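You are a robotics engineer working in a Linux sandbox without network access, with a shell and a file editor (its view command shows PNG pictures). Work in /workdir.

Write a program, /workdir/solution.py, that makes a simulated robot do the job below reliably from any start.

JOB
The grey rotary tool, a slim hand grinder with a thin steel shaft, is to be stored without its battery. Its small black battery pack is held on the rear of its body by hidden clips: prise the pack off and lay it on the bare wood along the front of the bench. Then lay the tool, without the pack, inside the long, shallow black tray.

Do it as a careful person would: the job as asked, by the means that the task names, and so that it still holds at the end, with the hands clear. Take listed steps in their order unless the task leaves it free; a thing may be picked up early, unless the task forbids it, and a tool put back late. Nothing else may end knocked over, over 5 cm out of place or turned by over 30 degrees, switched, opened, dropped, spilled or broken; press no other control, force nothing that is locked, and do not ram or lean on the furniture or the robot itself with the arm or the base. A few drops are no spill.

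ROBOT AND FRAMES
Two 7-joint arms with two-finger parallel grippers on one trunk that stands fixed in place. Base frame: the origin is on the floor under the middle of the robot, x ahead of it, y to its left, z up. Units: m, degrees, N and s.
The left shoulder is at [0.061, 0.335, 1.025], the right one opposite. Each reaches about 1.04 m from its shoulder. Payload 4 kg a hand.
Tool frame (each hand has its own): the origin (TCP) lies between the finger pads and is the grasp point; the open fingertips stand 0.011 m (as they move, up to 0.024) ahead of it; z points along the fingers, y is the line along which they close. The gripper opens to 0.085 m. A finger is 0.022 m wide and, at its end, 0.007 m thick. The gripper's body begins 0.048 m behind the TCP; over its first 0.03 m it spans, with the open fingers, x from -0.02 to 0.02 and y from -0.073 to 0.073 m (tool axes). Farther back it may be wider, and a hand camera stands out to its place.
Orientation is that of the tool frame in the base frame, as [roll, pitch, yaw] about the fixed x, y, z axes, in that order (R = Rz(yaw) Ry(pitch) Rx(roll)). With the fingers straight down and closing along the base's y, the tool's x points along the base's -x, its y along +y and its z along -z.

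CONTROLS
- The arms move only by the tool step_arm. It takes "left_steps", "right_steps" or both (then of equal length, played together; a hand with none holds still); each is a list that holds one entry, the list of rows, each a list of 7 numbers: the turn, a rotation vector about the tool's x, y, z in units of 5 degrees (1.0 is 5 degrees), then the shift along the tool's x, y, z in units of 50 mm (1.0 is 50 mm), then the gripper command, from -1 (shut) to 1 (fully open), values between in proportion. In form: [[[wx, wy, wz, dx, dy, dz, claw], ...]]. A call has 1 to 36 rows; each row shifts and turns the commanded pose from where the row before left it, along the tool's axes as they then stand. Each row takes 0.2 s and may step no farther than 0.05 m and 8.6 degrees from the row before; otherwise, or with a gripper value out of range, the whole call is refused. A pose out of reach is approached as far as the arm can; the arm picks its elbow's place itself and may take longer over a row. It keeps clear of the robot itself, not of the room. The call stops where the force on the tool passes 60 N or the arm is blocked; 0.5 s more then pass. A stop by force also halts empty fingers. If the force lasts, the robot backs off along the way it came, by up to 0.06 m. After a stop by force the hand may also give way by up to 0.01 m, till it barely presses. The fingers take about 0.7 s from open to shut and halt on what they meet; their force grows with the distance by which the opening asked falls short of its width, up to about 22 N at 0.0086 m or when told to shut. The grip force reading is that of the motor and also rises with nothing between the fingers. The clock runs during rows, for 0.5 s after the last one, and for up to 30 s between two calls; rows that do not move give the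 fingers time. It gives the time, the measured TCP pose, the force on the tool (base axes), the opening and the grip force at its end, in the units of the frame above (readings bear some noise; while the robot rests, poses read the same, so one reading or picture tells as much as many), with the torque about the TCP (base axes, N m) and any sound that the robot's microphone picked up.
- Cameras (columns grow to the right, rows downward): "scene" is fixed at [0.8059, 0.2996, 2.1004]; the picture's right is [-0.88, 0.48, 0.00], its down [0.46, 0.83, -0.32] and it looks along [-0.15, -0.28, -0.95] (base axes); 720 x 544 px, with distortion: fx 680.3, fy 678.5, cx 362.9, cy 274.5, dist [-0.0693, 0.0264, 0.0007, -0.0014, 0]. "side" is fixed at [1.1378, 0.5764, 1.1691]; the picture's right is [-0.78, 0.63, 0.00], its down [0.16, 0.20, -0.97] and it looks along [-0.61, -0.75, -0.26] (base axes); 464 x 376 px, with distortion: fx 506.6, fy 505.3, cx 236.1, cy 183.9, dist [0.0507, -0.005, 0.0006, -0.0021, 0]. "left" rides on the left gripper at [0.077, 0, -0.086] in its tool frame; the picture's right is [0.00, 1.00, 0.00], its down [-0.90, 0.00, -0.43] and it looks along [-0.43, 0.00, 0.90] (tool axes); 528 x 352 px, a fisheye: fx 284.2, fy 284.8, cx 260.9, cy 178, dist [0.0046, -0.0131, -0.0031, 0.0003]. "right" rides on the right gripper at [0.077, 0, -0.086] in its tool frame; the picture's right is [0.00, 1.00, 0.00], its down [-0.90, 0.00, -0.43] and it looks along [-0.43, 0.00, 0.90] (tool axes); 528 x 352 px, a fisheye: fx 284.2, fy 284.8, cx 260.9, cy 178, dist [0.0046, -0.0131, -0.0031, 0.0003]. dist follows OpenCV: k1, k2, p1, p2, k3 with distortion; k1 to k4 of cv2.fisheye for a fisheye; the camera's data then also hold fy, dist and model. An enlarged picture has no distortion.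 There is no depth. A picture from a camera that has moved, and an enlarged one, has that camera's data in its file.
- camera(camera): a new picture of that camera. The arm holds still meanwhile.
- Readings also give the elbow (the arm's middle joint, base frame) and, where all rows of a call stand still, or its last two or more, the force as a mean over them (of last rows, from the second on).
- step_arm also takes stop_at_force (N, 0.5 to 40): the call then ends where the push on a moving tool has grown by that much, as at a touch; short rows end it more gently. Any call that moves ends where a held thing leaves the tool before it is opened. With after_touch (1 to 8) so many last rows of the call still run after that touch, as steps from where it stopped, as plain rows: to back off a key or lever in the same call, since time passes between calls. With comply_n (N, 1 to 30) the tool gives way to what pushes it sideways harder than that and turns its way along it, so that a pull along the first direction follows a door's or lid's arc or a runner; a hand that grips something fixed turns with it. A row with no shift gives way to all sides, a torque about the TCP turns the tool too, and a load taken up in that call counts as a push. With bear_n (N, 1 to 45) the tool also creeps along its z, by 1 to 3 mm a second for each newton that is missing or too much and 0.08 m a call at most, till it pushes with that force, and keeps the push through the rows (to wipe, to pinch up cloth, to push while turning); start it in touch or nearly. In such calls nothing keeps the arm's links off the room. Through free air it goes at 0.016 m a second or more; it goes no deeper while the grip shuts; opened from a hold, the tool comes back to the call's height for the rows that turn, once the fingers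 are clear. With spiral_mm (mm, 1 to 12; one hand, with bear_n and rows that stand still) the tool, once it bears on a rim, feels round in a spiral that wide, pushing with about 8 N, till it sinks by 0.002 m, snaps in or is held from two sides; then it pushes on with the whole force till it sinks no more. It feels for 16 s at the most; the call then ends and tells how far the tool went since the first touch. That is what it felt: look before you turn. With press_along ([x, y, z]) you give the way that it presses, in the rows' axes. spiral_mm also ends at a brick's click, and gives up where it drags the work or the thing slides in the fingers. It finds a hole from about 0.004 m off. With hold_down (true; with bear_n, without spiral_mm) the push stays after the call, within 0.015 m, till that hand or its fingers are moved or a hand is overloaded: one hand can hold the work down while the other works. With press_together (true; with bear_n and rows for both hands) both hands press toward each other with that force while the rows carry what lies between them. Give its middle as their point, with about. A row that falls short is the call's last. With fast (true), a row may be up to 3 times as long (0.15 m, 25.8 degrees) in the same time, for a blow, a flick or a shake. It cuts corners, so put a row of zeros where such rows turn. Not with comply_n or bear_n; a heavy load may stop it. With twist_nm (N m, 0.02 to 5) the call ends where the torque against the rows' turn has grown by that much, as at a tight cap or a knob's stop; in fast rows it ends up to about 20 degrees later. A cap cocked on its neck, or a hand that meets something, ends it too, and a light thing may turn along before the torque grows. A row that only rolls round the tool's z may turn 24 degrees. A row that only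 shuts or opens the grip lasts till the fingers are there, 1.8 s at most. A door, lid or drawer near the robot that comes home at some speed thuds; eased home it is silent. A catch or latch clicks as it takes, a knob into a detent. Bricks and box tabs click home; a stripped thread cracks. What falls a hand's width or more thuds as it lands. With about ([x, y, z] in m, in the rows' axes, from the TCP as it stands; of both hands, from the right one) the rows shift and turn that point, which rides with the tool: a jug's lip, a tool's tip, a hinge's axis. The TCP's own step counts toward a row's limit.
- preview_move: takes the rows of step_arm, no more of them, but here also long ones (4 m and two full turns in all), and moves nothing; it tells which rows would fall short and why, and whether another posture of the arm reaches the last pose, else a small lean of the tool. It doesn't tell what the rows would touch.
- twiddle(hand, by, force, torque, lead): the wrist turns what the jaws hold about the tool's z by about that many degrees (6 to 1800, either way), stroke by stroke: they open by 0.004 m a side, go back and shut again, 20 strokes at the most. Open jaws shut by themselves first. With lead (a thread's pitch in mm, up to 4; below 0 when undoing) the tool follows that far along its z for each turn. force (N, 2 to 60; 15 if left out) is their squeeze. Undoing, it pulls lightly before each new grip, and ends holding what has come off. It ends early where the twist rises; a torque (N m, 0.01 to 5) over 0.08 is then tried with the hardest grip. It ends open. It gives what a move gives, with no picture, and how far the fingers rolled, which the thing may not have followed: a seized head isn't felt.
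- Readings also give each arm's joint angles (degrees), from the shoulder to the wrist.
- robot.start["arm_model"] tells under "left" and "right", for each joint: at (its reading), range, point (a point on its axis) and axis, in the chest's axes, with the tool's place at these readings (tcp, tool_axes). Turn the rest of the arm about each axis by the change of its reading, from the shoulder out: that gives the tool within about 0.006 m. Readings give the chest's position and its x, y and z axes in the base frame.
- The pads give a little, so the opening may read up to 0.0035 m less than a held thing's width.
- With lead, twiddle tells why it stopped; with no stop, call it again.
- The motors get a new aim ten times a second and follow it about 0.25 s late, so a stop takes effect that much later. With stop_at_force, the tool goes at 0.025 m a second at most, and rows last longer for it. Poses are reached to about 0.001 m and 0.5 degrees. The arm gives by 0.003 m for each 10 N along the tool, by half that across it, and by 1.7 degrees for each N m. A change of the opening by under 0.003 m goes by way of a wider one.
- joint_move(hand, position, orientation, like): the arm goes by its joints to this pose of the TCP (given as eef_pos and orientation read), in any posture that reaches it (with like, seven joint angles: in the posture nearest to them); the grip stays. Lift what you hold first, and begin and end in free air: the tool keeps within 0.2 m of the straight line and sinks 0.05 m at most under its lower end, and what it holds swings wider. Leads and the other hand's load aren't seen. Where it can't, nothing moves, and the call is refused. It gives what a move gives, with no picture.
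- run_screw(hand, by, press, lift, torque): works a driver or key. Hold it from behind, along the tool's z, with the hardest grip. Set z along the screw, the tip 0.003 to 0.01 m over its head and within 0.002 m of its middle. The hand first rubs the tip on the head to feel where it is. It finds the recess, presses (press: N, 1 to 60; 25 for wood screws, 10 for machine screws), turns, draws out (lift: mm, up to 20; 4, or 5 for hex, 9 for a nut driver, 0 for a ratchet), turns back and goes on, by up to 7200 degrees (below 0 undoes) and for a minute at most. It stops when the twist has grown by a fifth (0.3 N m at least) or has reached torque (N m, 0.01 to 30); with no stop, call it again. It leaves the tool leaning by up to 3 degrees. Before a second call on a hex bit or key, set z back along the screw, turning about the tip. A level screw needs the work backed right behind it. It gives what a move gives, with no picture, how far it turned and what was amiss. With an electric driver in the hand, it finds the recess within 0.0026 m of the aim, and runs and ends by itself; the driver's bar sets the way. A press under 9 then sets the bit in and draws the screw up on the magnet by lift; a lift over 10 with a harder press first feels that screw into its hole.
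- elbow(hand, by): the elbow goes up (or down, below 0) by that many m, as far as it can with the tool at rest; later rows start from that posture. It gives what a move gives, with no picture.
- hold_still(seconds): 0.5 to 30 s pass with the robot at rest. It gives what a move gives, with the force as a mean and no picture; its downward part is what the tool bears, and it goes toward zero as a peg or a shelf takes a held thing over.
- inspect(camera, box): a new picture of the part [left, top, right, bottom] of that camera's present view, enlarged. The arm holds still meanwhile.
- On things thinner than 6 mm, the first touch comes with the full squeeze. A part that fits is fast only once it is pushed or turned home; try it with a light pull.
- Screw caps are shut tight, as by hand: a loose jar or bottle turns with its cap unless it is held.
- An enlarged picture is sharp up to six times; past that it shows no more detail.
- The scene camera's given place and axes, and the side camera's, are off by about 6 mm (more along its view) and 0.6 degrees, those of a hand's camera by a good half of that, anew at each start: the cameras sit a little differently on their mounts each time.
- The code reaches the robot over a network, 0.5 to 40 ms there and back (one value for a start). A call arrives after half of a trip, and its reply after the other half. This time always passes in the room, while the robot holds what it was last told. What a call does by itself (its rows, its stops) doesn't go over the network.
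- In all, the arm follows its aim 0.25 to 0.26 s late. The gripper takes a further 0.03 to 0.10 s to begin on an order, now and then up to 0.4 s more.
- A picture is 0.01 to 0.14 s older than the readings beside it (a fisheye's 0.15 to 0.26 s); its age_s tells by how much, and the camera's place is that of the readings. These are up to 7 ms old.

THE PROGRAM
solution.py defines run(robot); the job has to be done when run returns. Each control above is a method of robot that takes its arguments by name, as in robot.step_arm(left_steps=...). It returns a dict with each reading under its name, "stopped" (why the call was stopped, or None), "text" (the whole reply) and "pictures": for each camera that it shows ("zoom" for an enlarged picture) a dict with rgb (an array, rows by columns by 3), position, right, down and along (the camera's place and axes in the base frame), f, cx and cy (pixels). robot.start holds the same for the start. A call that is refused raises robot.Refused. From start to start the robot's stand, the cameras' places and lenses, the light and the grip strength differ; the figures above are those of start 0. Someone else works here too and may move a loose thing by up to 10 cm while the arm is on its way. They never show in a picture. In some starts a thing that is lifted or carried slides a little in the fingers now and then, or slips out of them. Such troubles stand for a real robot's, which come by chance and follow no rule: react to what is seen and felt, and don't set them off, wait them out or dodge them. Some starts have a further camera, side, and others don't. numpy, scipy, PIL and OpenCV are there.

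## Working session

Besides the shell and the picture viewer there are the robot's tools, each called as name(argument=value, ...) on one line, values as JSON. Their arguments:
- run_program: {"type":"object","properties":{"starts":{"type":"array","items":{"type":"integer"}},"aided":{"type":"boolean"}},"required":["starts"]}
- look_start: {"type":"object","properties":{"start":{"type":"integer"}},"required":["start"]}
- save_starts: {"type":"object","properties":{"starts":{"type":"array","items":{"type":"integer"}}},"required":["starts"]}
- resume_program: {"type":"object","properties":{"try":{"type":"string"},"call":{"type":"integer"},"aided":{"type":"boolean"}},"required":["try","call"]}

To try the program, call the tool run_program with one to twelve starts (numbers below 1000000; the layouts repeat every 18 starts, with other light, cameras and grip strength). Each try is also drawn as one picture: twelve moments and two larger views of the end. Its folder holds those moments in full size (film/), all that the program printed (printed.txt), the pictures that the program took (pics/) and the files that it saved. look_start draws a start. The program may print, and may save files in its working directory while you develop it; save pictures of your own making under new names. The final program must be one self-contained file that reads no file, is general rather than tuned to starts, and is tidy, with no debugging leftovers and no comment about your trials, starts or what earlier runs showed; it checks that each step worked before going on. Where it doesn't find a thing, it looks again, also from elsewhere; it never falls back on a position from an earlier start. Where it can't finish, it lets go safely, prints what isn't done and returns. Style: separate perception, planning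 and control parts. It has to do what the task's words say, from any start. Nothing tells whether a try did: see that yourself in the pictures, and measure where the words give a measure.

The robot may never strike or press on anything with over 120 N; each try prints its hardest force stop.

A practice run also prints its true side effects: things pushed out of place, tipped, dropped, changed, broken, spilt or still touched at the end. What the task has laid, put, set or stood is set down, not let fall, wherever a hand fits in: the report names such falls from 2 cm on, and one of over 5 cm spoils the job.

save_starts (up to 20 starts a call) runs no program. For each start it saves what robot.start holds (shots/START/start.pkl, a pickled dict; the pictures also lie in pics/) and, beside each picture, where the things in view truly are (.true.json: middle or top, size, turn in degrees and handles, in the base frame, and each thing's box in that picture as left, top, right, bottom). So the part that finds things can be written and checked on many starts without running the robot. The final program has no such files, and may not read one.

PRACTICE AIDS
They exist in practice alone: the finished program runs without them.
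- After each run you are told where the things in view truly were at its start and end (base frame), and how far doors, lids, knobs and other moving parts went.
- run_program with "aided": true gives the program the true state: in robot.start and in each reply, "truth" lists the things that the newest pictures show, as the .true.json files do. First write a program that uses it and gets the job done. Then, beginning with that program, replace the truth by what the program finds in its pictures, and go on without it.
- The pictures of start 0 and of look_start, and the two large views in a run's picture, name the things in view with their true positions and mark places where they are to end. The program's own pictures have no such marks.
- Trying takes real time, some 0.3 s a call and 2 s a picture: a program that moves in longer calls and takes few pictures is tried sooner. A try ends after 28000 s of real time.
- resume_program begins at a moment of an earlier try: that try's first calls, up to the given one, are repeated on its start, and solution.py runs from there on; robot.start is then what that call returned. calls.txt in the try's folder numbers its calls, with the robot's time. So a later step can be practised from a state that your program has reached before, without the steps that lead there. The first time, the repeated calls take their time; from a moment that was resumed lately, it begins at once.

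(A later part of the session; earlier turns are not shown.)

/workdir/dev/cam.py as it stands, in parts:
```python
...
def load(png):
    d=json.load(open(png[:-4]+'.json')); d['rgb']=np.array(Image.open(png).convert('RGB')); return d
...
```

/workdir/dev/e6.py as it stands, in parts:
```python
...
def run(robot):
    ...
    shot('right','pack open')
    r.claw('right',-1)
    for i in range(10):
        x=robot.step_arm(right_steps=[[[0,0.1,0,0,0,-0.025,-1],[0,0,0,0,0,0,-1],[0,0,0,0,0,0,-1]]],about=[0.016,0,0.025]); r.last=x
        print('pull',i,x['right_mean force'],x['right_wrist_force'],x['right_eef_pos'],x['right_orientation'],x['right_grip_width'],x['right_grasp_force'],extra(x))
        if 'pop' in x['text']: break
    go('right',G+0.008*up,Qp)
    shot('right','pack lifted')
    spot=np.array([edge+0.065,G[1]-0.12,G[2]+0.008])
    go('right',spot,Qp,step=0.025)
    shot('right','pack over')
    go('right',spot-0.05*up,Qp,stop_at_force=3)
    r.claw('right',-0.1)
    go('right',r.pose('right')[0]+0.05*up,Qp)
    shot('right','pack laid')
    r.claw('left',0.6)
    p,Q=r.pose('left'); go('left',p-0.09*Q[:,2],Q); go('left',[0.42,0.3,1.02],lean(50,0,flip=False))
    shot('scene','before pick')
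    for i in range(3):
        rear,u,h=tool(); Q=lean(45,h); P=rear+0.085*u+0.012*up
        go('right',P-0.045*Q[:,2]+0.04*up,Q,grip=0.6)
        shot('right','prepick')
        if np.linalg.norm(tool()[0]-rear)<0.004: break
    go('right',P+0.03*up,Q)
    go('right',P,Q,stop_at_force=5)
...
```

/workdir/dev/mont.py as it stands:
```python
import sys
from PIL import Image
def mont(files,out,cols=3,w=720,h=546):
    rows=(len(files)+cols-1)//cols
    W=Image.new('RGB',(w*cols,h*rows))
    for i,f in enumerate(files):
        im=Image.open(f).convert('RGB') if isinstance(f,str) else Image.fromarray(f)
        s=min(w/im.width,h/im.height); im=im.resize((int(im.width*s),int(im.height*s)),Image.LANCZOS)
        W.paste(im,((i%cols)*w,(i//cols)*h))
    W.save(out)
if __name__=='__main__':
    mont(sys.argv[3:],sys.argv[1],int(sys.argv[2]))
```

run_program(starts=[0,1], aided=true)

```text
start 0: the program ran to its end; ended at 66 s after 53 calls; force stops 0; side effects: none; picture: runs/009_start0/film.png
truly, at the start (base frame, m): rotary tool middle [0.736, -0.2, 0.877], turned 180.0 degrees; bench front strip top [0.805, 0.4, 0.86], turned -90.0 degrees; black tool tray top [0.8, 0.1, 0.863], turned -90.0 degrees; rotary tool battery pack middle [0.692, -0.2, 0.901], turned 180.0 degrees; black tool tray middle [0.8, 0.1, 0.869], turned -90.0 degrees; rotary tool switch middle [0.763, -0.2, 0.897], slid to 0.0 (shut 0.0, open 0.012)
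truly, at the end (base frame, m): rotary tool middle [0.806, 0.054, 0.881], turned -90.0 degrees; bench front strip top [0.805, 0.4, 0.86], turned -90.0 degrees; black tool tray top [0.8, 0.1, 0.863], turned -90.0 degrees; rotary tool battery pack middle [0.736, -0.304, 0.867], turned 149.0 degrees; rotary tool spindle middle [0.805, 0.183, 0.881], turned to -0.0 degrees (shut 0.0, open 360.0); black tool tray middle [0.8, 0.1, 0.869], turned -90.0 degrees; rotary tool switch middle [0.806, 0.081, 0.901], slid to 0.0 (shut 0.0, open 0.012)
truly, parts that move: rotary tool switch slides from 0 (shut) to 12 (open) mm: 0 at the start, 0 to 0 on the way, 0 at the end; rotary tool spindle turns from 0 (shut) to 360 (open) degrees: 0 at the start, 0 to 0 on the way, -0 at the end; top tool chest drawer slides from 0 (shut) to 375 (open) mm: 0 at the start, 0 to 0 on the way, 0 at the end; soldering station switch turns from -20 (shut) to 20 (open) degrees: -20 at the start, -20 to -20 on the way, -20 at the end; heat dial turns from 0 (shut) to 180 (open) degrees: 0 at the start, 0 to 0 on the way, 0 at the end; spare pot's shaft turns from 0 (shut) to 300 (open) degrees: 0 at the start, 0 to 0 on the way, 0 at the end; second tool chest drawer slides from 0 (shut) to 375 (open) mm: 0 at the start, 0 to 0 on the way, 0 at the end; third tool chest drawer slides from 0 (shut) to 375 (open) mm: 0 at the start, 0 to 0 on the way, 0 at the end

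start 1: the program ran to its end; ended at 68 s after 53 calls; force stops 0; side effects: none; picture: runs/009_start1/film.png
truly, at the start (base frame, m): rotary tool middle [0.736, -0.15, 0.877], turned 180.0 degrees; bench front strip top [0.805, 0.45, 0.86], turned -90.0 degrees; black tool tray top [0.8, 0.15, 0.863], turned -90.0 degrees; rotary tool battery pack middle [0.692, -0.15, 0.901], turned 180.0 degrees; rotary tool switch middle [0.763, -0.15, 0.897], slid to 0.0 (shut 0.0, open 0.012); black tool tray middle [0.8, 0.15, 0.869], turned -90.0 degrees
truly, at the end (base frame, m): rotary tool middle [0.805, 0.105, 0.881], turned -90.0 degrees; bench front strip top [0.805, 0.45, 0.86], turned -90.0 degrees; black tool tray top [0.8, 0.15, 0.863], turned -90.0 degrees; rotary tool battery pack middle [0.745, -0.3, 0.867], turned -180.0 degrees; rotary tool spindle middle [0.806, 0.233, 0.881], turned to 0.0 degrees (shut 0.0, open 360.0); rotary tool switch middle [0.805, 0.132, 0.901], slid to 0.0 (shut 0.0, open 0.012); black tool tray middle [0.8, 0.15, 0.869], turned -90.0 degrees
truly, parts that move: rotary tool switch slides from 0 (shut) to 12 (open) mm: 0 at the start, 0 to 0 on the way, 0 at the end; rotary tool spindle turns from 0 (shut) to 360 (open) degrees: 0 at the start, 0 to 0 on the way, 0 at the end; top tool chest drawer slides from 0 (shut) to 375 (open) mm: 0 at the start, 0 to 0 on the way, 0 at the end; spare pot's shaft turns from 0 (shut) to 300 (open) degrees: 0 at the start, 0 to 0 on the way, 0 at the end; soldering station switch turns from -20 (shut) to 20 (open) degrees: -20 at the start, -20 to -20 on the way, -20 at the end; heat dial turns from 0 (shut) to 180 (open) degrees: 0 at the start, 0 to 0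 on the way, 0 at the end; second tool chest drawer slides from 0 (shut) to 375 (open) mm: 0 at the start, 0 to 0 on the way, 0 at the end; third tool chest drawer slides from 0 (shut) to 375 (open) mm: 0 at the start, 0 to 0 on the way, 0 at the end
```

```bash
cd /workdir; ls runs/009_start1; cut -c1-230 runs/009_start1/log.txt
```

```text
calls.txt
film
film.png
log.pkl
log.txt
pics
printed.txt
solution.py
## start 0.0 [('tool', [0.736, -0.15, 0.877], 180.0, 0), ('tray', [0.8, 0.15, 0.869], -90.0, 0), ('pack', [0.692, -0.15, 0.901], 180.0, 0)]
go right t 3.2 [0.5003, -0.2497, 1.1] [-179.8, -0.1, 89.9] F [0.0, -0.2, -0.2] T [-0.03, 0.04, 0.0] w 0.0854 0.0 stop None {}
go right t 6.3 [0.742, -0.1493, 1.017] [180.0, -21.8, 0.2] F [0.1, -0.4, 0.0] T [-0.02, 0.02, -0.03] w 0.0854 0.1 stop None {}
## survey 6.3 [('tool', [0.736, -0.15, 0.877], 180.0, 0), ('tray', [0.8, 0.15, 0.869], -90.0, 0), ('pack', [0.692, -0.15, 0.901], 180.0, 0)]
go left t 9.3 [0.4791, 0.0003, 0.9798] [-179.8, 70.0, -179.6] F [-0.1, -0.1, -0.5] T [0.01, 0.02, 0.01] w 0.0853 0.1 stop None {}
go left t 11.1 [0.6031, -0.1496, 0.9067] [179.7, 70.0, 179.7] F [-0.2, 0.0, 1.2] T [0.03, -0.01, 0.0] w 0.0686 0.1 stop None {}
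## prehold 11.1 [('tool', [0.736, -0.15, 0.877], 180.0, 0), ('tray', [0.8, 0.15, 0.869], -90.0, 0), ('pack', [0.692, -0.15, 0.901], 180.0, 0)]
go left t 14.6 [0.6719, -0.1505, 0.8799] [-180.0, 70.0, 179.8] F [0.3, -0.2, -1.3] T [-0.01, -0.02, 0.0] w 0.0686 0.1 stop None {}
## hold open 14.6 [('tool', [0.736, -0.15, 0.877], 180.0, 0), ('tray', [0.8, 0.15, 0.869], -90.0, 0), ('pack', [0.692, -0.15, 0.901], 180.0, 0)]
claw left t 16.1 [0.672, -0.1505, 0.88] [-180.0, 70.0, 179.8] F [-0.3, -0.2, 0.0] T [0.02, 0.01, -0.02] w 0.0343 23.1 stop None {}
go left t 18.2 [0.6923, -0.18, 0.8817] [-180.0, 69.6, 179.8] F [0.9, -1.6, -1.2] T [0.01, 0.23, 0.0] w 0.0343 22.9 stop None {}
## held 18.2 [('tool', [0.756, -0.18, 0.878], -180.0, 0), ('tray', [0.8, 0.15, 0.869], -90.0, 0), ('pack', [0.712, -0.18, 0.903], -180.0, 0)]
go right t 19.3 [0.7121, -0.1804, 0.9632] [-179.9, -3.4, -0.1] F [-0.4, 0.1, 0.6] T [0.03, -0.01, -0.02] w 0.0404 0.1 stop None {}
## prepack 19.3 [('tool', [0.756, -0.18, 0.879], -180.0, 0), ('tray', [0.8, 0.15, 0.869], -90.0, 0), ('pack', [0.712, -0.18, 0.903], -180.0, 0)]
go right t 21.5 [0.7121, -0.1796, 0.919] [180.0, -2.8, -0.1] F [-0.3, 0.7, 0.2] T [-0.03, 0.0, 0.03] w 0.0404 0.0 stop None {}
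## pack open 21.5 [('tool', [0.756, -0.18, 0.879], -180.0, 0), ('tray', [0.8, 0.15, 0.869], -90.0, 0), ('pack', [0.712, -0.18, 0.903], -180.0, 0)]
claw right t 23.1 [0.7122, -0.1799, 0.9191] [179.9, -2.8, -0.1] F [-0.1, -0.8, 0.0] T [-0.07, 0.01, 0.03] w 0.02 22.7 stop None {}
pull 0 [0.83, -1.29, -0.59] [0.4, -1.7, -0.6] [0.7112, -0.1801, 0.9195] [179.8, -3.1, -0.1] 0.02 22.9 []
pull 1 [1.81, -1.27, -2.08] [2.1, -1.8, -3.3] [0.7112, -0.1801, 0.9204] [179.8, -3.5, -0.1] 0.02 23.0 []
pull 2 [1.06, -0.79, -3.44] [1.8, -0.6, -4.3] [0.7112, -0.1801, 0.9206] [179.8, -3.8, -0.1] 0.02 22.2 []
pull 3 [1.12, -0.55, -5.05] [1.6, -0.6, -5.3] [0.7108, -0.1801, 0.9208] [179.7, -4.3, -0.2] 0.02 23.0 []
pull 4 [0.16, -0.37, -1.74] [0.4, 0.0, 0.0] [0.7107, -0.1792, 0.9245] [179.8, -5.3, -0.2] 0.02 22.9 ['heard: pop']
go right t 29.3 [0.7116, -0.1809, 0.9285] [-179.8, -3.0, -0.1] F [-0.5, 0.5, -0.6] T [0.04, 0.04, 0.0] w 0.02 23.1 stop None {}
## pack lifted 29.3 [('tool', [0.756, -0.18, 0.879], 180.0, 0), ('tray', [0.8, 0.15, 0.869], -90.0, 0), ('pack', [0.712, -0.181, 0.913], 180.0, 1)]
go right t 31.2 [0.7462, -0.2997, 0.9305] [179.9, -2.8, -0.1] F [0.0, -0.2, -0.7] T [-0.02, 0.04, -0.01] w 0.02 22.7 stop None {}
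## pack over 31.2 [('tool', [0.756, -0.181, 0.879], 180.0, 0), ('tray', [0.8, 0.15, 0.869], -90.0, 0), ('pack', [0.746, -0.3, 0.915], 180.0, 1)]
go right t 34.0 [0.745, -0.2994, 0.8847] [179.9, -3.3, 0.4] F [0.1, 0.2, 1.0] T [0.01, 0.01, -0.04] w 0.02 23.3 stop stopped in row 2 (right hand): the force on the tool changed by as much as was asked; the commanded pose now lies
   !! ["stopped in row 2 (right hand): the force on the tool changed by as much as was asked; the commanded pose now lies on the row's line, as far along as the tool got"]
claw right t 35.3 [0.745, -0.2994, 0.8847] [179.9, -3.3, 0.4] F [0.0, -0.1, 0.4] T [-0.01, 0.02, -0.03] w 0.0381 0.0 stop None {}
go right t 36.2 [0.7447, -0.2999, 0.9343] [179.9, -2.7, -0.1] F [-0.5, -0.7, -0.2] T [-0.01, -0.01, 0.06] w 0.0381 0.0 stop None {}
## pack laid 36.2 [('tool', [0.756, -0.18, 0.878], 180.0, 0), ('tray', [0.8, 0.15, 0.869], -90.0, 0), ('pack', [0.745, -0.3, 0.867], -180.0, 0)]
claw left t 38.5 [0.6919, -0.1803, 0.8812] [180.0, 69.9, 179.8] F [0.3, -0.2, 0.5] T [0.01, -0.02, -0.01] w 0.0688 0.2 stop None {}
go left t 39.6 [0.6077, -0.1802, 0.912] [180.0, 69.9, 179.6] F [0.3, 0.5, 0.6] T [-0.01, 0.01, -0.03] w 0.0686 0.0 stop None {}
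go left t 44.9 [0.4191, 0.2987, 1.0228] [180.0, 49.3, -179.9] F [0.3, 0.3, 0.2] T [0.06, 0.01, 0.02] w 0.0686 0.1 stop None {}
## before pick 44.9 [('tool', [0.756, -0.18, 0.877], 180.0, 0), ('tray', [0.8, 0.15, 0.869], -90.0, 0), ('pack', [0.745, -0.3, 0.867], -180.0, 0)]
go right t 47.7 [0.7207, -0.1803, 0.9619] [-179.4, -45.0, -0.6] F [0.8, -0.8, -0.2] T [0.02, 0.0, 0.02] w 0.0681 0.0 stop None {}
## prepick 47.7 [('tool', [0.756, -0.18, 0.877], 180.0, 0), ('tray', [0.8, 0.15, 0.869], -90.0, 0), ('pack', [0.745, -0.3, 0.867], -180.0, 0)]
go right t 49.4 [0.7515, -0.1794, 0.9193] [179.9, -45.0, -0.1] F [0.9, 0.1, 0.3] T [-0.02, -0.01, -0.05] w 0.0681 0.1 stop None {}
go right t 51.1 [0.7516, -0.1809, 0.8892] [179.9, -45.1, 0.4] F [0.1, -0.3, 0.3] T [0.04, 0.01, 0.01] w 0.0681 0.0 stop None {}
## pick open 51.1 [('tool', [0.756, -0.18, 0.877], 180.0, 0), ('tray', [0.8, 0.15, 0.869], -90.0, 0), ('pack', [0.745, -0.3, 0.867], -180.0, 0)]
claw right t 52.7 [0.7516, -0.1811, 0.8892] [179.9, -45.1, 0.4] F [-0.3, 0.1, 1.0] T [0.01, 0.06, 0.02] w 0.0342 23.2 stop None {}
go right t 53.6 [0.7519, -0.1798, 0.9189] [179.7, -44.9, 0.0] F [-0.6, -0.5, -3.1] T [-0.01, 0.02, 0.04] w 0.0342 23.0 stop None {}
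weight [0.03, 0.07, -2.36] [0.01, 0.01, 0.0]
## lifted 53.6 [('tool', [0.756, -0.179, 0.907], 179.0, 0), ('tray', [0.8, 0.15, 0.869], -90.0, 0), ('pack', [0.745, -0.3, 0.867], -180.0, 0)]
go right t 60.0 [0.7965, 0.1018, 0.9198] [156.0, -42.7, 106.8] F [-0.5, 0.3, -2.1] T [-0.02, 0.01, -0.02] w 0.0342 22.7 stop None {}
## hover 60.0 [('tool', [0.8, 0.106, 0.908], -90.0, 17), ('tray', [0.8, 0.15, 0.869], -90.0, 0), ('pack', [0.745, -0.3, 0.867], -180.0, 0)]
## hover 60.0 [('tool', [0.8, 0.106, 0.908], -90.0, 17), ('tray', [0.8, 0.15, 0.869], -90.0, 0), ('pack', [0.745, -0.3, 0.867], -180.0, 0)]
go right t 62.2 [0.7959, 0.1009, 0.894] [156.5, -42.7, 106.5] F [-0.7, 0.9, -0.6] T [0.03, 0.01, -0.04] w 0.0342 22.2 stop stopped in row 1 (right hand): the force on the tool changed by as much as was asked; the commanded pose no
   !! ["stopped in row 1 (right hand): the force on the tool changed by as much as was asked; the commanded pose now lies on the row's line, as far along as the tool got"]
## down 62.2 [('tool', [0.799, 0.105, 0.882], -90.0, 17), ('tray', [0.8, 0.15, 0.869], -90.0, 0), ('pack', [0.745, -0.3, 0.867], -180.0, 0)]
claw right t 63.5 [0.7959, 0.1009, 0.8942] [156.5, -42.7, 106.5] F [-0.2, -0.4, 0.4] T [-0.01, -0.02, 0.01] w 0.0481 0.0 stop None {}
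go right t 64.6 [0.7864, 0.0654, 0.9675] [157.2, -42.3, 105.8] F [0.6, 1.0, -0.3] T [0.06, -0.03, -0.03] w 0.0481 0.0 stop None {}
## released 64.6 [('tool', [0.805, 0.105, 0.881], -90.0, 0), ('tray', [0.8, 0.15, 0.869], -90.0, 0), ('pack', [0.745, -0.3, 0.867], -180.0, 0)]
go right t 67.8 [0.4985, -0.2498, 1.0997] [-179.9, -20.0, 29.9] F [0.6, -0.7, 0.1] T [0.01, 0.01, 0.0] w 0.0486 0.0 stop None {}
## end 67.8 [('tool', [0.805, 0.105, 0.881], -90.0, 0), ('tray', [0.8, 0.15, 0.869], -90.0, 0), ('pack', [0.745, -0.3, 0.867], -180.0, 0)]
```

```bash
cd /workdir; grep -E "^(##|pull|weight|   !!)" runs/009_start0/log.txt | cut -c1-200 | sed -n '4,22p'; python3 -c "
import pickle,sys; sys.path.insert(0,'dev')
from mont import mont
L=pickle.load(open('runs/009_start1/log.pkl','rb'))
print([l['tag'] for l in L])
mont([l['pic']['rgb'] for l in L[1:17]],'/tmp/a.png',4,528,352)"
```

```text
## hold open 15.3 [('tool', [0.736, -0.2, 0.877], 180.0, 0), ('tray', [0.8, 0.1, 0.869], -90.0, 0), ('pack', [0.692, -0.2, 0.901], 180.0, 0)]
## held 17.8 [('tool', [0.755, -0.201, 0.877], 179.0, 0), ('tray', [0.8, 0.1, 0.869], -90.0, 0), ('pack', [0.711, -0.2, 0.901], 179.0, 0)]
## prepack 18.9 [('tool', [0.755, -0.202, 0.877], 179.0, 0), ('tray', [0.8, 0.1, 0.869], -90.0, 0), ('pack', [0.711, -0.201, 0.901], 179.0, 0)]
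## pack open 21.2 [('tool', [0.755, -0.202, 0.877], 179.0, 0), ('tray', [0.8, 0.1, 0.869], -90.0, 0), ('pack', [0.711, -0.201, 0.901], 179.0, 0)]
pull 0 [0.78, 0.89, -0.11] [1.0, 0.7, -1.8] [0.7098, -0.2013, 0.9166] [180.0, -3.0, -1.5] 0.02 21.6 []
pull 1 [1.27, 0.76, -2.84] [1.7, 0.5, -3.8] [0.7097, -0.201, 0.9177] [179.8, -3.3, -1.4] 0.02 21.7 []
pull 2 [0.15, 0.19, -0.43] [-0.1, 0.2, -0.8] [0.709, -0.201, 0.9191] [-180.0, -4.0, -1.4] 0.02 21.9 ['heard: pop']
## pack lifted 28.5 [('tool', [0.755, -0.201, 0.877], 179.0, 0), ('tray', [0.8, 0.1, 0.869], -90.0, 0), ('pack', [0.712, -0.2, 0.912], 179.0, 0)]
## pack over 30.0 [('tool', [0.755, -0.201, 0.877], 179.0, 0), ('tray', [0.8, 0.1, 0.869], -90.0, 0), ('pack', [0.734, -0.299, 0.867], 147.0, 0)]
   !! ['stopped in row 1 (right hand): the held thing left the tool; the commanded pose is now the measured one']
## pack laid 33.2 [('tool', [0.755, -0.201, 0.877], 179.0, 0), ('tray', [0.8, 0.1, 0.869], -90.0, 0), ('pack', [0.734, -0.299, 0.867], 147.0, 0)]
   !! ['left hand out of reach, approached as far as the arm can: row 13 (row 13: joint 4 at its end (1 is at the shoulder); short by 0.011 m and 0.0 degrees)']
## before pick 42.2 [('tool', [0.755, -0.201, 0.877], 179.0, 0), ('tray', [0.8, 0.1, 0.869], -90.0, 0), ('pack', [0.734, -0.299, 0.867], 147.0, 0)]
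## prepick 44.6 [('tool', [0.778, -0.252, 0.877], -166.0, 0), ('tray', [0.8, 0.1, 0.869], -90.0, 0), ('pack', [0.736, -0.304, 0.867], 149.0, 0)]
## prepick 46.0 [('tool', [0.778, -0.252, 0.877], -166.0, 0), ('tray', [0.8, 0.1, 0.869], -90.0, 0), ('pack', [0.736, -0.304, 0.867], 149.0, 0)]
## pick open 48.8 [('tool', [0.778, -0.252, 0.877], -166.0, 0), ('tray', [0.8, 0.1, 0.869], -90.0, 0), ('pack', [0.736, -0.304, 0.867], 149.0, 0)]
weight [-0.02, -0.13, -2.63] [-0.01, 0.07, 0.03]
## lifted 51.5 [('tool', [0.78, -0.253, 0.909], -166.0, 0), ('tray', [0.8, 0.1, 0.869], -90.0, 0), ('pack', [0.736, -0.304, 0.867], 149.0, 0)]
## hover 58.0 [('tool', [0.798, 0.055, 0.907], -89.0, 17), ('tray', [0.8, 0.1, 0.869], -90.0, 0), ('pack', [0.736, -0.304, 0.867], 149.0, 0)]
['start', 'survey', 'prehold', 'hold open', 'held', 'prepack', 'pack open', 'pack lifted', 'pack over', 'pack laid', 'before pick', 'prepick', 'pick open', 'lifted', 'hover', 'hover', 'down', 'released', 'end']
```

View /tmp/a.png

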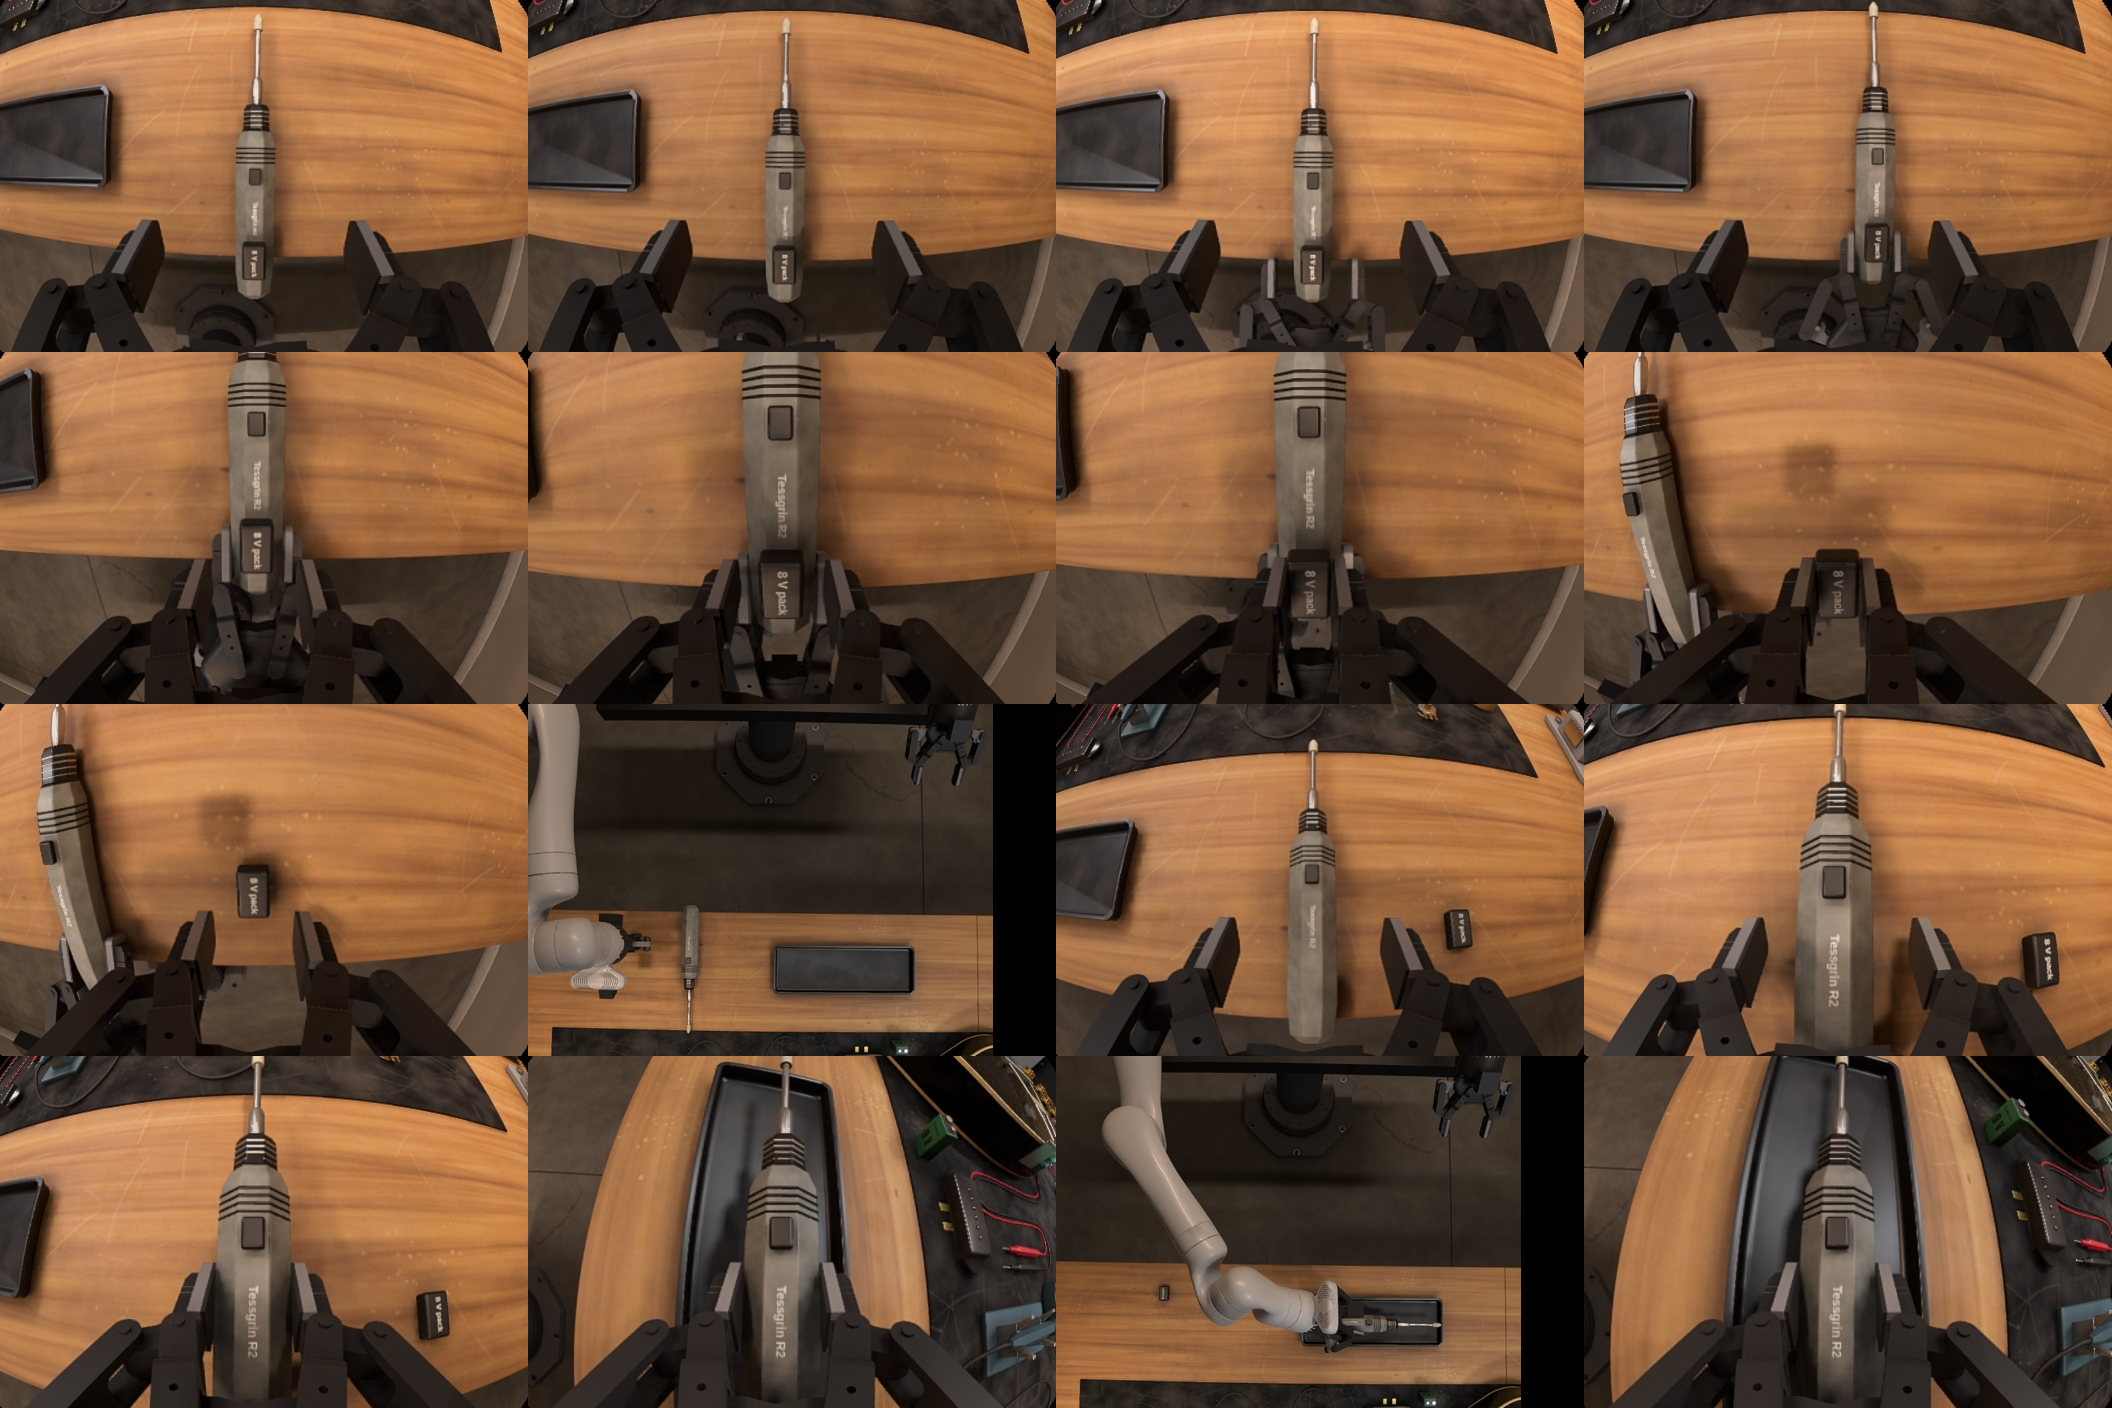

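```bash
cd /workdir; sed -i "s|go('left',\[0.42,0.3,1.02\],lean(50,0,flip=False))|go('left',[0.45,0.3,1.08],lean(0,0,flip=False))|; s|G\[1\]-0.12|G[1]-0.16|" dev/e6.py; cat dev/lib.py dev/e6.py > solution.py
```

```text
(no output)
```

run_program(starts=[2,3,4,5,6,7,8,9,10,11], aided=true)

```text
start 2: the program ran to its end; ended at 69 s after 58 calls; force stops 0; side effects: none; picture: runs/010_start2/film.png
truly, at the start (base frame, m): rotary tool middle [0.686, -0.15, 0.877], turned 180.0 degrees; bench front strip top [0.755, 0.45, 0.86], turned -90.0 degrees; black tool tray top [0.75, 0.15, 0.863], turned -90.0 degrees; rotary tool battery pack middle [0.642, -0.15, 0.901], turned 180.0 degrees; rotary tool switch middle [0.713, -0.15, 0.897], slid to 0.0 (shut 0.0, open 0.012); rotary tool spindle middle [0.815, -0.15, 0.877], turned to 0.0 degrees (shut 0.0, open 360.0)
truly, at the end (base frame, m): rotary tool middle [0.756, 0.105, 0.881], turned -90.0 degrees; bench front strip top [0.755, 0.45, 0.86], turned -90.0 degrees; black tool tray top [0.75, 0.15, 0.863], turned -90.0 degrees; rotary tool battery pack middle [0.695, -0.341, 0.867], turned -179.0 degrees; rotary tool spindle middle [0.755, 0.234, 0.881], turned to -0.0 degrees (shut 0.0, open 360.0); rotary tool switch middle [0.756, 0.132, 0.901], slid to 0.0 (shut 0.0, open 0.012); black tool tray middle [0.75, 0.15, 0.869], turned -90.0 degrees
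truly, parts that move: rotary tool switch slides from 0 (shut) to 12 (open) mm: 0 at the start, 0 to 0 on the way, 0 at the end; rotary tool spindle turns from 0 (shut) to 360 (open) degrees: 0 at the start, 0 to 0 on the way, -0 at the end; top tool chest drawer slides from 0 (shut) to 375 (open) mm: 0 at the start, 0 to 0 on the way, 0 at the end; spare pot's shaft turns from 0 (shut) to 300 (open) degrees: 0 at the start, 0 to 0 on the way, 0 at the end; soldering station switch turns from -20 (shut) to 20 (open) degrees: -20 at the start, -20 to -20 on the way, -20 at the end; heat dial turns from 0 (shut) to 180 (open) degrees: 0 at the start, 0 to 0 on the way, 0 at the end; second tool chest drawer slides from 0 (shut) to 375 (open) mm: 0 at the start, 0 to 0 on the way, 0 at the end; third tool chest drawer slides from 0 (shut) to 375 (open) mm: 0 at the start, 0 to 0 on the way, 0 at the end

start 3: the program ran to its end; ended at 69 s after 55 calls; force stops 0; side effects: none; picture: runs/010_start3/film.png
truly, at the start (base frame, m): rotary tool middle [0.736, -0.2, 0.877], turned 180.0 degrees; bench front strip top [0.805, 0.4, 0.86], turned -90.0 degrees; black tool tray top [0.8, 0.1, 0.863], turned -90.0 degrees; rotary tool battery pack middle [0.692, -0.2, 0.901], turned 180.0 degrees; rotary tool switch middle [0.763, -0.2, 0.897], slid to 0.0 (shut 0.0, open 0.012); black tool tray middle [0.8, 0.1, 0.869], turned -90.0 degrees
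truly, at the end (base frame, m): rotary tool middle [0.805, 0.054, 0.881], turned -90.0 degrees; bench front strip top [0.805, 0.4, 0.86], turned -90.0 degrees; black tool tray top [0.8, 0.1, 0.863], turned -90.0 degrees; rotary tool battery pack middle [0.722, -0.252, 0.867], turned 154.0 degrees; rotary tool spindle middle [0.806, 0.183, 0.881], turned to 0.0 degrees (shut 0.0, open 360.0)
truly, parts that move: rotary tool switch slides from 0 (shut) to 12 (open) mm: 0 at the start, 0 to 0 on the way, 0 at the end; rotary tool spindle turns from 0 (shut) to 360 (open) degrees: 0 at the start, 0 to 0 on the way, 0 at the end; top tool chest drawer slides from 0 (shut) to 375 (open) mm: 0 at the start, 0 to 0 on the way, 0 at the end; spare pot's shaft turns from 0 (shut) to 300 (open) degrees: 0 at the start, 0 to 0 on the way, 0 at the end; soldering station switch turns from -20 (shut) to 20 (open) degrees: -20 at the start, -20 to -20 on the way, -20 at the end; heat dial turns from 0 (shut) to 180 (open) degrees: 0 at the start, 0 to 0 on the way, 0 at the end; second tool chest drawer slides from 0 (shut) to 375 (open) mm: 0 at the start, 0 to 0 on the way, 0 at the end; third tool chest drawer slides from 0 (shut) to 375 (open) mm: 0 at the start, 0 to 0 on the way, 0 at the end

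start 4: the program ran to its end; ended at 55 s after 58 calls; force stops 0; side effects: none; picture: runs/010_start4/film.png
truly, at the start (base frame, m): rotary tool middle [0.736, -0.15, 0.877], turned 180.0 degrees; bench front strip top [0.805, 0.45, 0.86], turned -90.0 degrees; black tool tray top [0.8, 0.15, 0.863], turned -90.0 degrees
truly, at the end (base frame, m): rotary tool middle [0.756, -0.182, 0.877], turned 179.0 degrees; bench front strip top [0.805, 0.45, 0.86], turned -90.0 degrees; black tool tray top [0.8, 0.15, 0.863], turned -90.0 degrees; rotary tool battery pack middle [0.712, -0.181, 0.901], turned 179.0 degrees; black tool tray middle [0.8, 0.15, 0.869], turned -90.0 degrees
truly, parts that move: rotary tool switch slides from 0 (shut) to 12 (open) mm: 0 at the start, 0 to 0 on the way, 0 at the end; rotary tool spindle turns from 0 (shut) to 360 (open) degrees: 0 at the start, 0 to 0 on the way, -0 at the end; top tool chest drawer slides from 0 (shut) to 375 (open) mm: 0 at the start, 0 to 0 on the way, 0 at the end; second tool chest drawer slides from 0 (shut) to 375 (open) mm: 0 at the start, 0 to 0 on the way, 0 at the end; third tool chest drawer slides from 0 (shut) to 375 (open) mm: 0 at the start, 0 to 0 on the way, 0 at the end

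start 5: the program ran to its end; ended at 68 s after 53 calls; force stops 0; side effects: none; picture: runs/010_start5/film.png
truly, at the start (base frame, m): rotary tool middle [0.686, -0.15, 0.877], turned 180.0 degrees; bench front strip top [0.755, 0.45, 0.86], turned -90.0 degrees; black tool tray top [0.75, 0.15, 0.863], turned -90.0 degrees; rotary tool battery pack middle [0.642, -0.15, 0.901], turned 180.0 degrees; rotary tool switch middle [0.713, -0.15, 0.897], slid to 0.0 (shut 0.0, open 0.012); black tool tray middle [0.75, 0.15, 0.869], turned -90.0 degrees; rotary tool spindle middle [0.815, -0.15, 0.877], turned to 0.0 degrees (shut 0.0, open 360.0)
truly, at the end (base frame, m): rotary tool middle [0.705, -0.18, 0.877], turned 180.0 degrees; bench front strip top [0.755, 0.45, 0.86], turned -90.0 degrees; black tool tray top [0.747, 0.192, 0.863], turned -92.0 degrees; rotary tool battery pack middle [0.673, -0.248, 0.87], turned -158.0 degrees; rotary tool switch middle [0.732, -0.18, 0.897], slid to 0.0 (shut 0.0, open 0.012); black tool tray middle [0.747, 0.192, 0.869], turned -92.0 degrees; rotary tool spindle middle [0.833, -0.181, 0.877], turned to -0.0 degrees (shut 0.0, open 360.0)
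truly, parts that move: rotary tool switch slides from 0 (shut) to 12 (open) mm: 0 at the start, 0 to 0 on the way, 0 at the end; rotary tool spindle turns from 0 (shut) to 360 (open) degrees: 0 at the start, 0 to 0 on the way, -0 at the end; spare pot's shaft turns from 0 (shut) to 300 (open) degrees: 0 at the start, 0 to 0 on the way, 0 at the end; top tool chest drawer slides from 0 (shut) to 375 (open) mm: 0 at the start, 0 to 0 on the way, 0 at the end; soldering station switch turns from -20 (shut) to 20 (open) degrees: -20 at the start, -20 to -20 on the way, -20 at the end; heat dial turns from 0 (shut) to 180 (open) degrees: 0 at the start, 0 to 0 on the way, 0 at the end; second tool chest drawer slides from 0 (shut) to 375 (open) mm: 0 at the start, 0 to 0 on the way, 0 at the end; third tool chest drawer slides from 0 (shut) to 375 (open) mm: 0 at the start, 0 to 0 on the way, 0 at the end

start 6: the program ran to its end; ended at 66 s after 51 calls; force stops 0; side effects: rotary tool was let fall 3 cm into its place; picture: runs/010_start6/film.png
truly, at the start (base frame, m): rotary tool middle [0.736, -0.2, 0.877], turned 180.0 degrees; bench front strip top [0.805, 0.4, 0.86], turned -90.0 degrees; black tool tray top [0.8, 0.1, 0.863], turned -90.0 degrees; rotary tool battery pack middle [0.692, -0.2, 0.901], turned 180.0 degrees; black tool tray middle [0.8, 0.1, 0.869], turned -90.0 degrees; rotary tool switch middle [0.763, -0.2, 0.897], slid to 0.0 (shut 0.0, open 0.012)
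truly, at the end (base frame, m): rotary tool middle [0.76, -0.174, 0.877], turned -177.0 degrees; bench front strip top [0.805, 0.4, 0.86], turned -90.0 degrees; black tool tray top [0.781, 0.109, 0.863], turned -91.0 degrees; rotary tool battery pack middle [0.746, -0.359, 0.867], turned -179.0 degrees; rotary tool switch middle [0.787, -0.172, 0.897], slid to 0.0 (shut 0.0, open 0.012); black tool tray middle [0.781, 0.109, 0.869], turned -91.0 degrees
truly, parts that move: rotary tool switch slides from 0 (shut) to 12 (open) mm: 0 at the start, 0 to 0 on the way, 0 at the end; rotary tool spindle turns from 0 (shut) to 360 (open) degrees: 0 at the start, 0 to 0 on the way, -0 at the end; top tool chest drawer slides from 0 (shut) to 375 (open) mm: 0 at the start, 0 to 0 on the way, 0 at the end; heat dial turns from 0 (shut) to 180 (open) degrees: 0 at the start, 0 to 0 on the way, 0 at the end; spare pot's shaft turns from 0 (shut) to 300 (open) degrees: 0 at the start, 0 to 0 on the way, 0 at the end; soldering station switch turns from -20 (shut) to 20 (open) degrees: -20 at the start, -20 to -20 on the way, -20 at the end; second tool chest drawer slides from 0 (shut) to 375 (open) mm: 0 at the start, 0 to 0 on the way, 0 at the end; third tool chest drawer slides from 0 (shut) to 375 (open) mm: 0 at the start, 0 to 0 on the way, 0 at the end

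start 7: the program ran to its end; ended at 67 s after 55 calls; force stops 0; side effects: none; picture: runs/010_start7/film.png
truly, at the start (base frame, m): rotary tool middle [0.736, -0.15, 0.877], turned 180.0 degrees; bench front strip top [0.805, 0.45, 0.86], turned -90.0 degrees; black tool tray top [0.8, 0.15, 0.863], turned -90.0 degrees; rotary tool battery pack middle [0.692, -0.15, 0.901], turned 180.0 degrees
truly, at the end (base frame, m): rotary tool middle [0.806, 0.105, 0.881], turned -89.0 degrees; bench front strip top [0.805, 0.45, 0.86], turned -90.0 degrees; black tool tray top [0.8, 0.15, 0.863], turned -90.0 degrees; rotary tool battery pack middle [0.745, -0.341, 0.867], turned 180.0 degrees; rotary tool spindle middle [0.805, 0.234, 0.881], turned to -0.0 degrees (shut 0.0, open 360.0); rotary tool switch middle [0.806, 0.132, 0.901], slid to 0.0 (shut 0.0, open 0.012); black tool tray middle [0.8, 0.15, 0.869], turned -90.0 degrees
truly, parts that move: rotary tool switch slides from 0 (shut) to 12 (open) mm: 0 at the start, 0 to 0 on the way, 0 at the end; rotary tool spindle turns from 0 (shut) to 360 (open) degrees: 0 at the start, 0 to 0 on the way, -0 at the end; spare pot's shaft turns from 0 (shut) to 300 (open) degrees: 0 at the start, 0 to 0 on the way, 0 at the end; top tool chest drawer slides from 0 (shut) to 375 (open) mm: 0 at the start, 0 to 0 on the way, 0 at the end; soldering station switch turns from -20 (shut) to 20 (open) degrees: -20 at the start, -20 to -20 on the way, -20 at the end; heat dial turns from 0 (shut) to 180 (open) degrees: 0 at the start, 0 to 0 on the way, 0 at the end; second tool chest drawer slides from 0 (shut) to 375 (open) mm: 0 at the start, 0 to 0 on the way, 0 at the end; third tool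 chest drawer slides from 0 (shut) to 375 (open) mm: 0 at the start, 0 to 0 on the way, 0 at the end

start 8: the program ran to its end; ended at 60 s after 50 calls; force stops 0; side effects: none; picture: runs/010_start8/film.png
truly, at the start (base frame, m): rotary tool middle [0.686, -0.15, 0.877], turned 180.0 degrees; bench front strip top [0.755, 0.45, 0.86], turned -90.0 degrees; black tool tray top [0.75, 0.15, 0.863], turned -90.0 degrees; rotary tool battery pack middle [0.642, -0.15, 0.901], turned 180.0 degrees; rotary tool switch middle [0.713, -0.15, 0.897], slid to 0.0 (shut 0.0, open 0.012); black tool tray middle [0.75, 0.15, 0.869], turned -90.0 degrees
truly, at the end (base frame, m): rotary tool middle [0.767, -0.143, 0.877], turned 169.0 degrees; bench front strip top [0.755, 0.45, 0.86], turned -90.0 degrees; black tool tray top [0.727, 0.146, 0.863], turned -92.0 degrees; rotary tool battery pack middle [0.695, -0.341, 0.867], turned 180.0 degrees; rotary tool switch middle [0.794, -0.148, 0.897], slid to 0.0 (shut 0.0, open 0.012); black tool tray middle [0.727, 0.146, 0.869], turned -92.0 degrees
truly, parts that move: rotary tool switch slides from 0 (shut) to 12 (open) mm: 0 at the start, 0 to 0 on the way, 0 at the end; rotary tool spindle turns from 0 (shut) to 360 (open) degrees: 0 at the start, 0 to 0 on the way, -0 at the end; top tool chest drawer slides from 0 (shut) to 375 (open) mm: 0 at the start, 0 to 0 on the way, 0 at the end; heat dial turns from 0 (shut) to 180 (open) degrees: 0 at the start, 0 to 0 on the way, 0 at the end; spare pot's shaft turns from 0 (shut) to 300 (open) degrees: 0 at the start, 0 to 0 on the way, 0 at the end; soldering station switch turns from -20 (shut) to 20 (open) degrees: -20 at the start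, -20 to -20 on the way, -20 at the end; second tool chest drawer slides from 0 (shut) to 375 (open) mm: 0 at the start, 0 to 0 on the way, 0 at the end; third tool chest drawer slides from 0 (shut) to 375 (open) mm: 0 at the start, 0 to 0 on the way, 0 at the end

start 9: the program ran to its end; ended at 69 s after 50 calls; force stops 0; side effects: tool tray was pushed out of place; picture: runs/010_start9/film.png
truly, at the start (base frame, m): rotary tool middle [0.736, -0.15, 0.877], turned 180.0 degrees; bench front strip top [0.805, 0.45, 0.86], turned -90.0 degrees; black tool tray top [0.8, 0.15, 0.863], turned -90.0 degrees; rotary tool battery pack middle [0.692, -0.15, 0.901], turned 180.0 degrees; rotary tool switch middle [0.763, -0.15, 0.897], slid to 0.0 (shut 0.0, open 0.012)
truly, at the end (base frame, m): rotary tool middle [0.753, -0.182, 0.877], turned -177.0 degrees; bench front strip top [0.805, 0.45, 0.86], turned -90.0 degrees; black tool tray top [0.798, 0.219, 0.863], turned -92.0 degrees; rotary tool battery pack middle [0.746, -0.341, 0.867], turned -180.0 degrees; rotary tool switch middle [0.78, -0.181, 0.897], slid to 0.0 (shut 0.0, open 0.012); black tool tray middle [0.798, 0.219, 0.869], turned -92.0 degrees; rotary tool spindle middle [0.881, -0.175, 0.877], turned to -0.0 degrees (shut 0.0, open 360.0)
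truly, parts that move: rotary tool switch slides from 0 (shut) to 12 (open) mm: 0 at the start, 0 to 0 on the way, 0 at the end; rotary tool spindle turns from 0 (shut) to 360 (open) degrees: 0 at the start, 0 to 0 on the way, -0 at the end; top tool chest drawer slides from 0 (shut) to 375 (open) mm: 0 at the start, 0 to 0 on the way, 0 at the end; spare pot's shaft turns from 0 (shut) to 300 (open) degrees: 0 at the start, 0 to 0 on the way, 0 at the end; soldering station switch turns from -20 (shut) to 20 (open) degrees: -20 at the start, -20 to -20 on the way, -20 at the end; heat dial turns from 0 (shut) to 180 (open) degrees: 0 at the start, 0 to 0 on the way, 0 at the end; second tool chest drawer slides from 0 (shut) to 375 (open) mm: 0 at the start, 0 to 0 on the way, 0 at the end; third tool chest drawer slides from 0 (shut) to 375 (open) mm: 0 at the start, 0 to 0 on the way, 0 at the end

start 10: the program ran to its end; ended at 63 s after 52 calls; force stops 0; side effects: none; picture: runs/010_start10/film.png
truly, at the start (base frame, m): rotary tool middle [0.686, -0.15, 0.877], turned 180.0 degrees; bench front strip top [0.755, 0.45, 0.86], turned -90.0 degrees; black tool tray top [0.75, 0.15, 0.863], turned -90.0 degrees; rotary tool battery pack middle [0.642, -0.15, 0.901], turned 180.0 degrees; black tool tray middle [0.75, 0.15, 0.869], turned -90.0 degrees; rotary tool switch middle [0.713, -0.15, 0.897], slid to 0.0 (shut 0.0, open 0.012)
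truly, at the end (base frame, m): rotary tool middle [0.757, 0.106, 0.881], turned -90.0 degrees; bench front strip top [0.755, 0.45, 0.86], turned -90.0 degrees; black tool tray top [0.75, 0.15, 0.863], turned -90.0 degrees; rotary tool battery pack middle [0.693, -0.338, 0.867], turned 179.0 degrees; rotary tool spindle middle [0.757, 0.234, 0.881], turned to -0.0 degrees (shut 0.0, open 360.0); rotary tool switch middle [0.757, 0.133, 0.901], slid to 0.0 (shut 0.0, open 0.012); black tool tray middle [0.75, 0.15, 0.869], turned -90.0 degrees
truly, parts that move: rotary tool switch slides from 0 (shut) to 12 (open) mm: 0 at the start, 0 to 0 on the way, 0 at the end; rotary tool spindle turns from 0 (shut) to 360 (open) degrees: 0 at the start, 0 to 0 on the way, -0 at the end; top tool chest drawer slides from 0 (shut) to 375 (open) mm: 0 at the start, 0 to 0 on the way, 0 at the end; soldering station switch turns from -20 (shut) to 20 (open) degrees: -20 at the start, -20 to -20 on the way, -20 at the end; heat dial turns from 0 (shut) to 180 (open) degrees: 0 at the start, 0 to 0 on the way, 0 at the end; spare pot's shaft turns from 0 (shut) to 300 (open) degrees: 0 at the start, 0 to 0 on the way, 0 at the end; second tool chest drawer slides from 0 (shut) to 375 (open) mm: 0 at the start, 0 to 0 on the way, 0 at the end; third tool chest drawer slides from 0 (shut) to 375 (open) mm: 0 at the start, 0 to 0 on the way, 0 at the end

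start 11: the program crashed; ended at 25 s after 20 calls; force stops 0; side effects: rotary tool is still touched; picture: runs/010_start11/film.png
truly, at the start (base frame, m): rotary tool middle [0.686, -0.15, 0.877], turned 180.0 degrees; bench front strip top [0.755, 0.45, 0.86], turned -90.0 degrees; black tool tray top [0.75, 0.15, 0.863], turned -90.0 degrees; black tool tray middle [0.75, 0.15, 0.869], turned -90.0 degrees; rotary tool battery pack middle [0.642, -0.15, 0.901], turned 180.0 degrees
truly, at the end (base frame, m): rotary tool middle [0.704, -0.179, 0.877], turned 180.0 degrees; bench front strip top [0.755, 0.45, 0.86], turned -90.0 degrees; black tool tray top [0.75, 0.15, 0.863], turned -90.0 degrees; rotary tool battery pack middle [0.66, -0.179, 0.901], turned 180.0 degrees; rotary tool switch middle [0.731, -0.18, 0.897], slid to 0.0 (shut 0.0, open 0.012); rotary tool spindle middle [0.833, -0.18, 0.877], turned to -0.0 degrees (shut 0.0, open 360.0); top tool chest drawer middle [0.861, -0.07, 0.651], slid to 0.0 (shut 0.0, open 0.375); black tool tray middle [0.75, 0.15, 0.869], turned -90.0 degrees; spare volume pot middle [0.964, -0.325, 0.873], turned -90.0 degrees; second tool chest drawer middle [0.861, -0.07, 0.586], slid to 0.0 (shut 0.0, open 0.375); soldering iron cord middle [1.01, -0.075, 0.868]; solder reel middle [1.027, -0.267, 0.877], turned -90.0 degrees; third tool chest drawer middle [0.861, -0.07, 0.521], slid to 0.0 (shut 0.0, open 0.375)
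truly, parts that move: rotary tool switch slides from 0 (shut) to 12 (open) mm: 0 at the start, 0 to 0 on the way, 0 at the end; rotary tool spindle turns from 0 (shut) to 360 (open) degrees: 0 at the start, 0 to 0 on the way, -0 at the end; top tool chest drawer slides from 0 (shut) to 375 (open) mm: 0 at the start, 0 to 0 on the way, 0 at the end; second tool chest drawer slides from 0 (shut) to 375 (open) mm: 0 at the start, 0 to 0 on the way, 0 at the end; third tool chest drawer slides from 0 (shut) to 375 (open) mm: 0 at the start, 0 to 0 on the way, 0 at the end
Traceback (most recent call last):
  File "solution.py", line 99, in run
    print('pull',i,x['right_mean force'],x['right_wrist_force'],x['right_eef_pos'],x['right_orientation'],x['right_grip_width'],x['right_grasp_force'],extra(x))
                   ~^^^^^^^^^^^^^^^^^^^^
KeyError: 'right_mean force'
```

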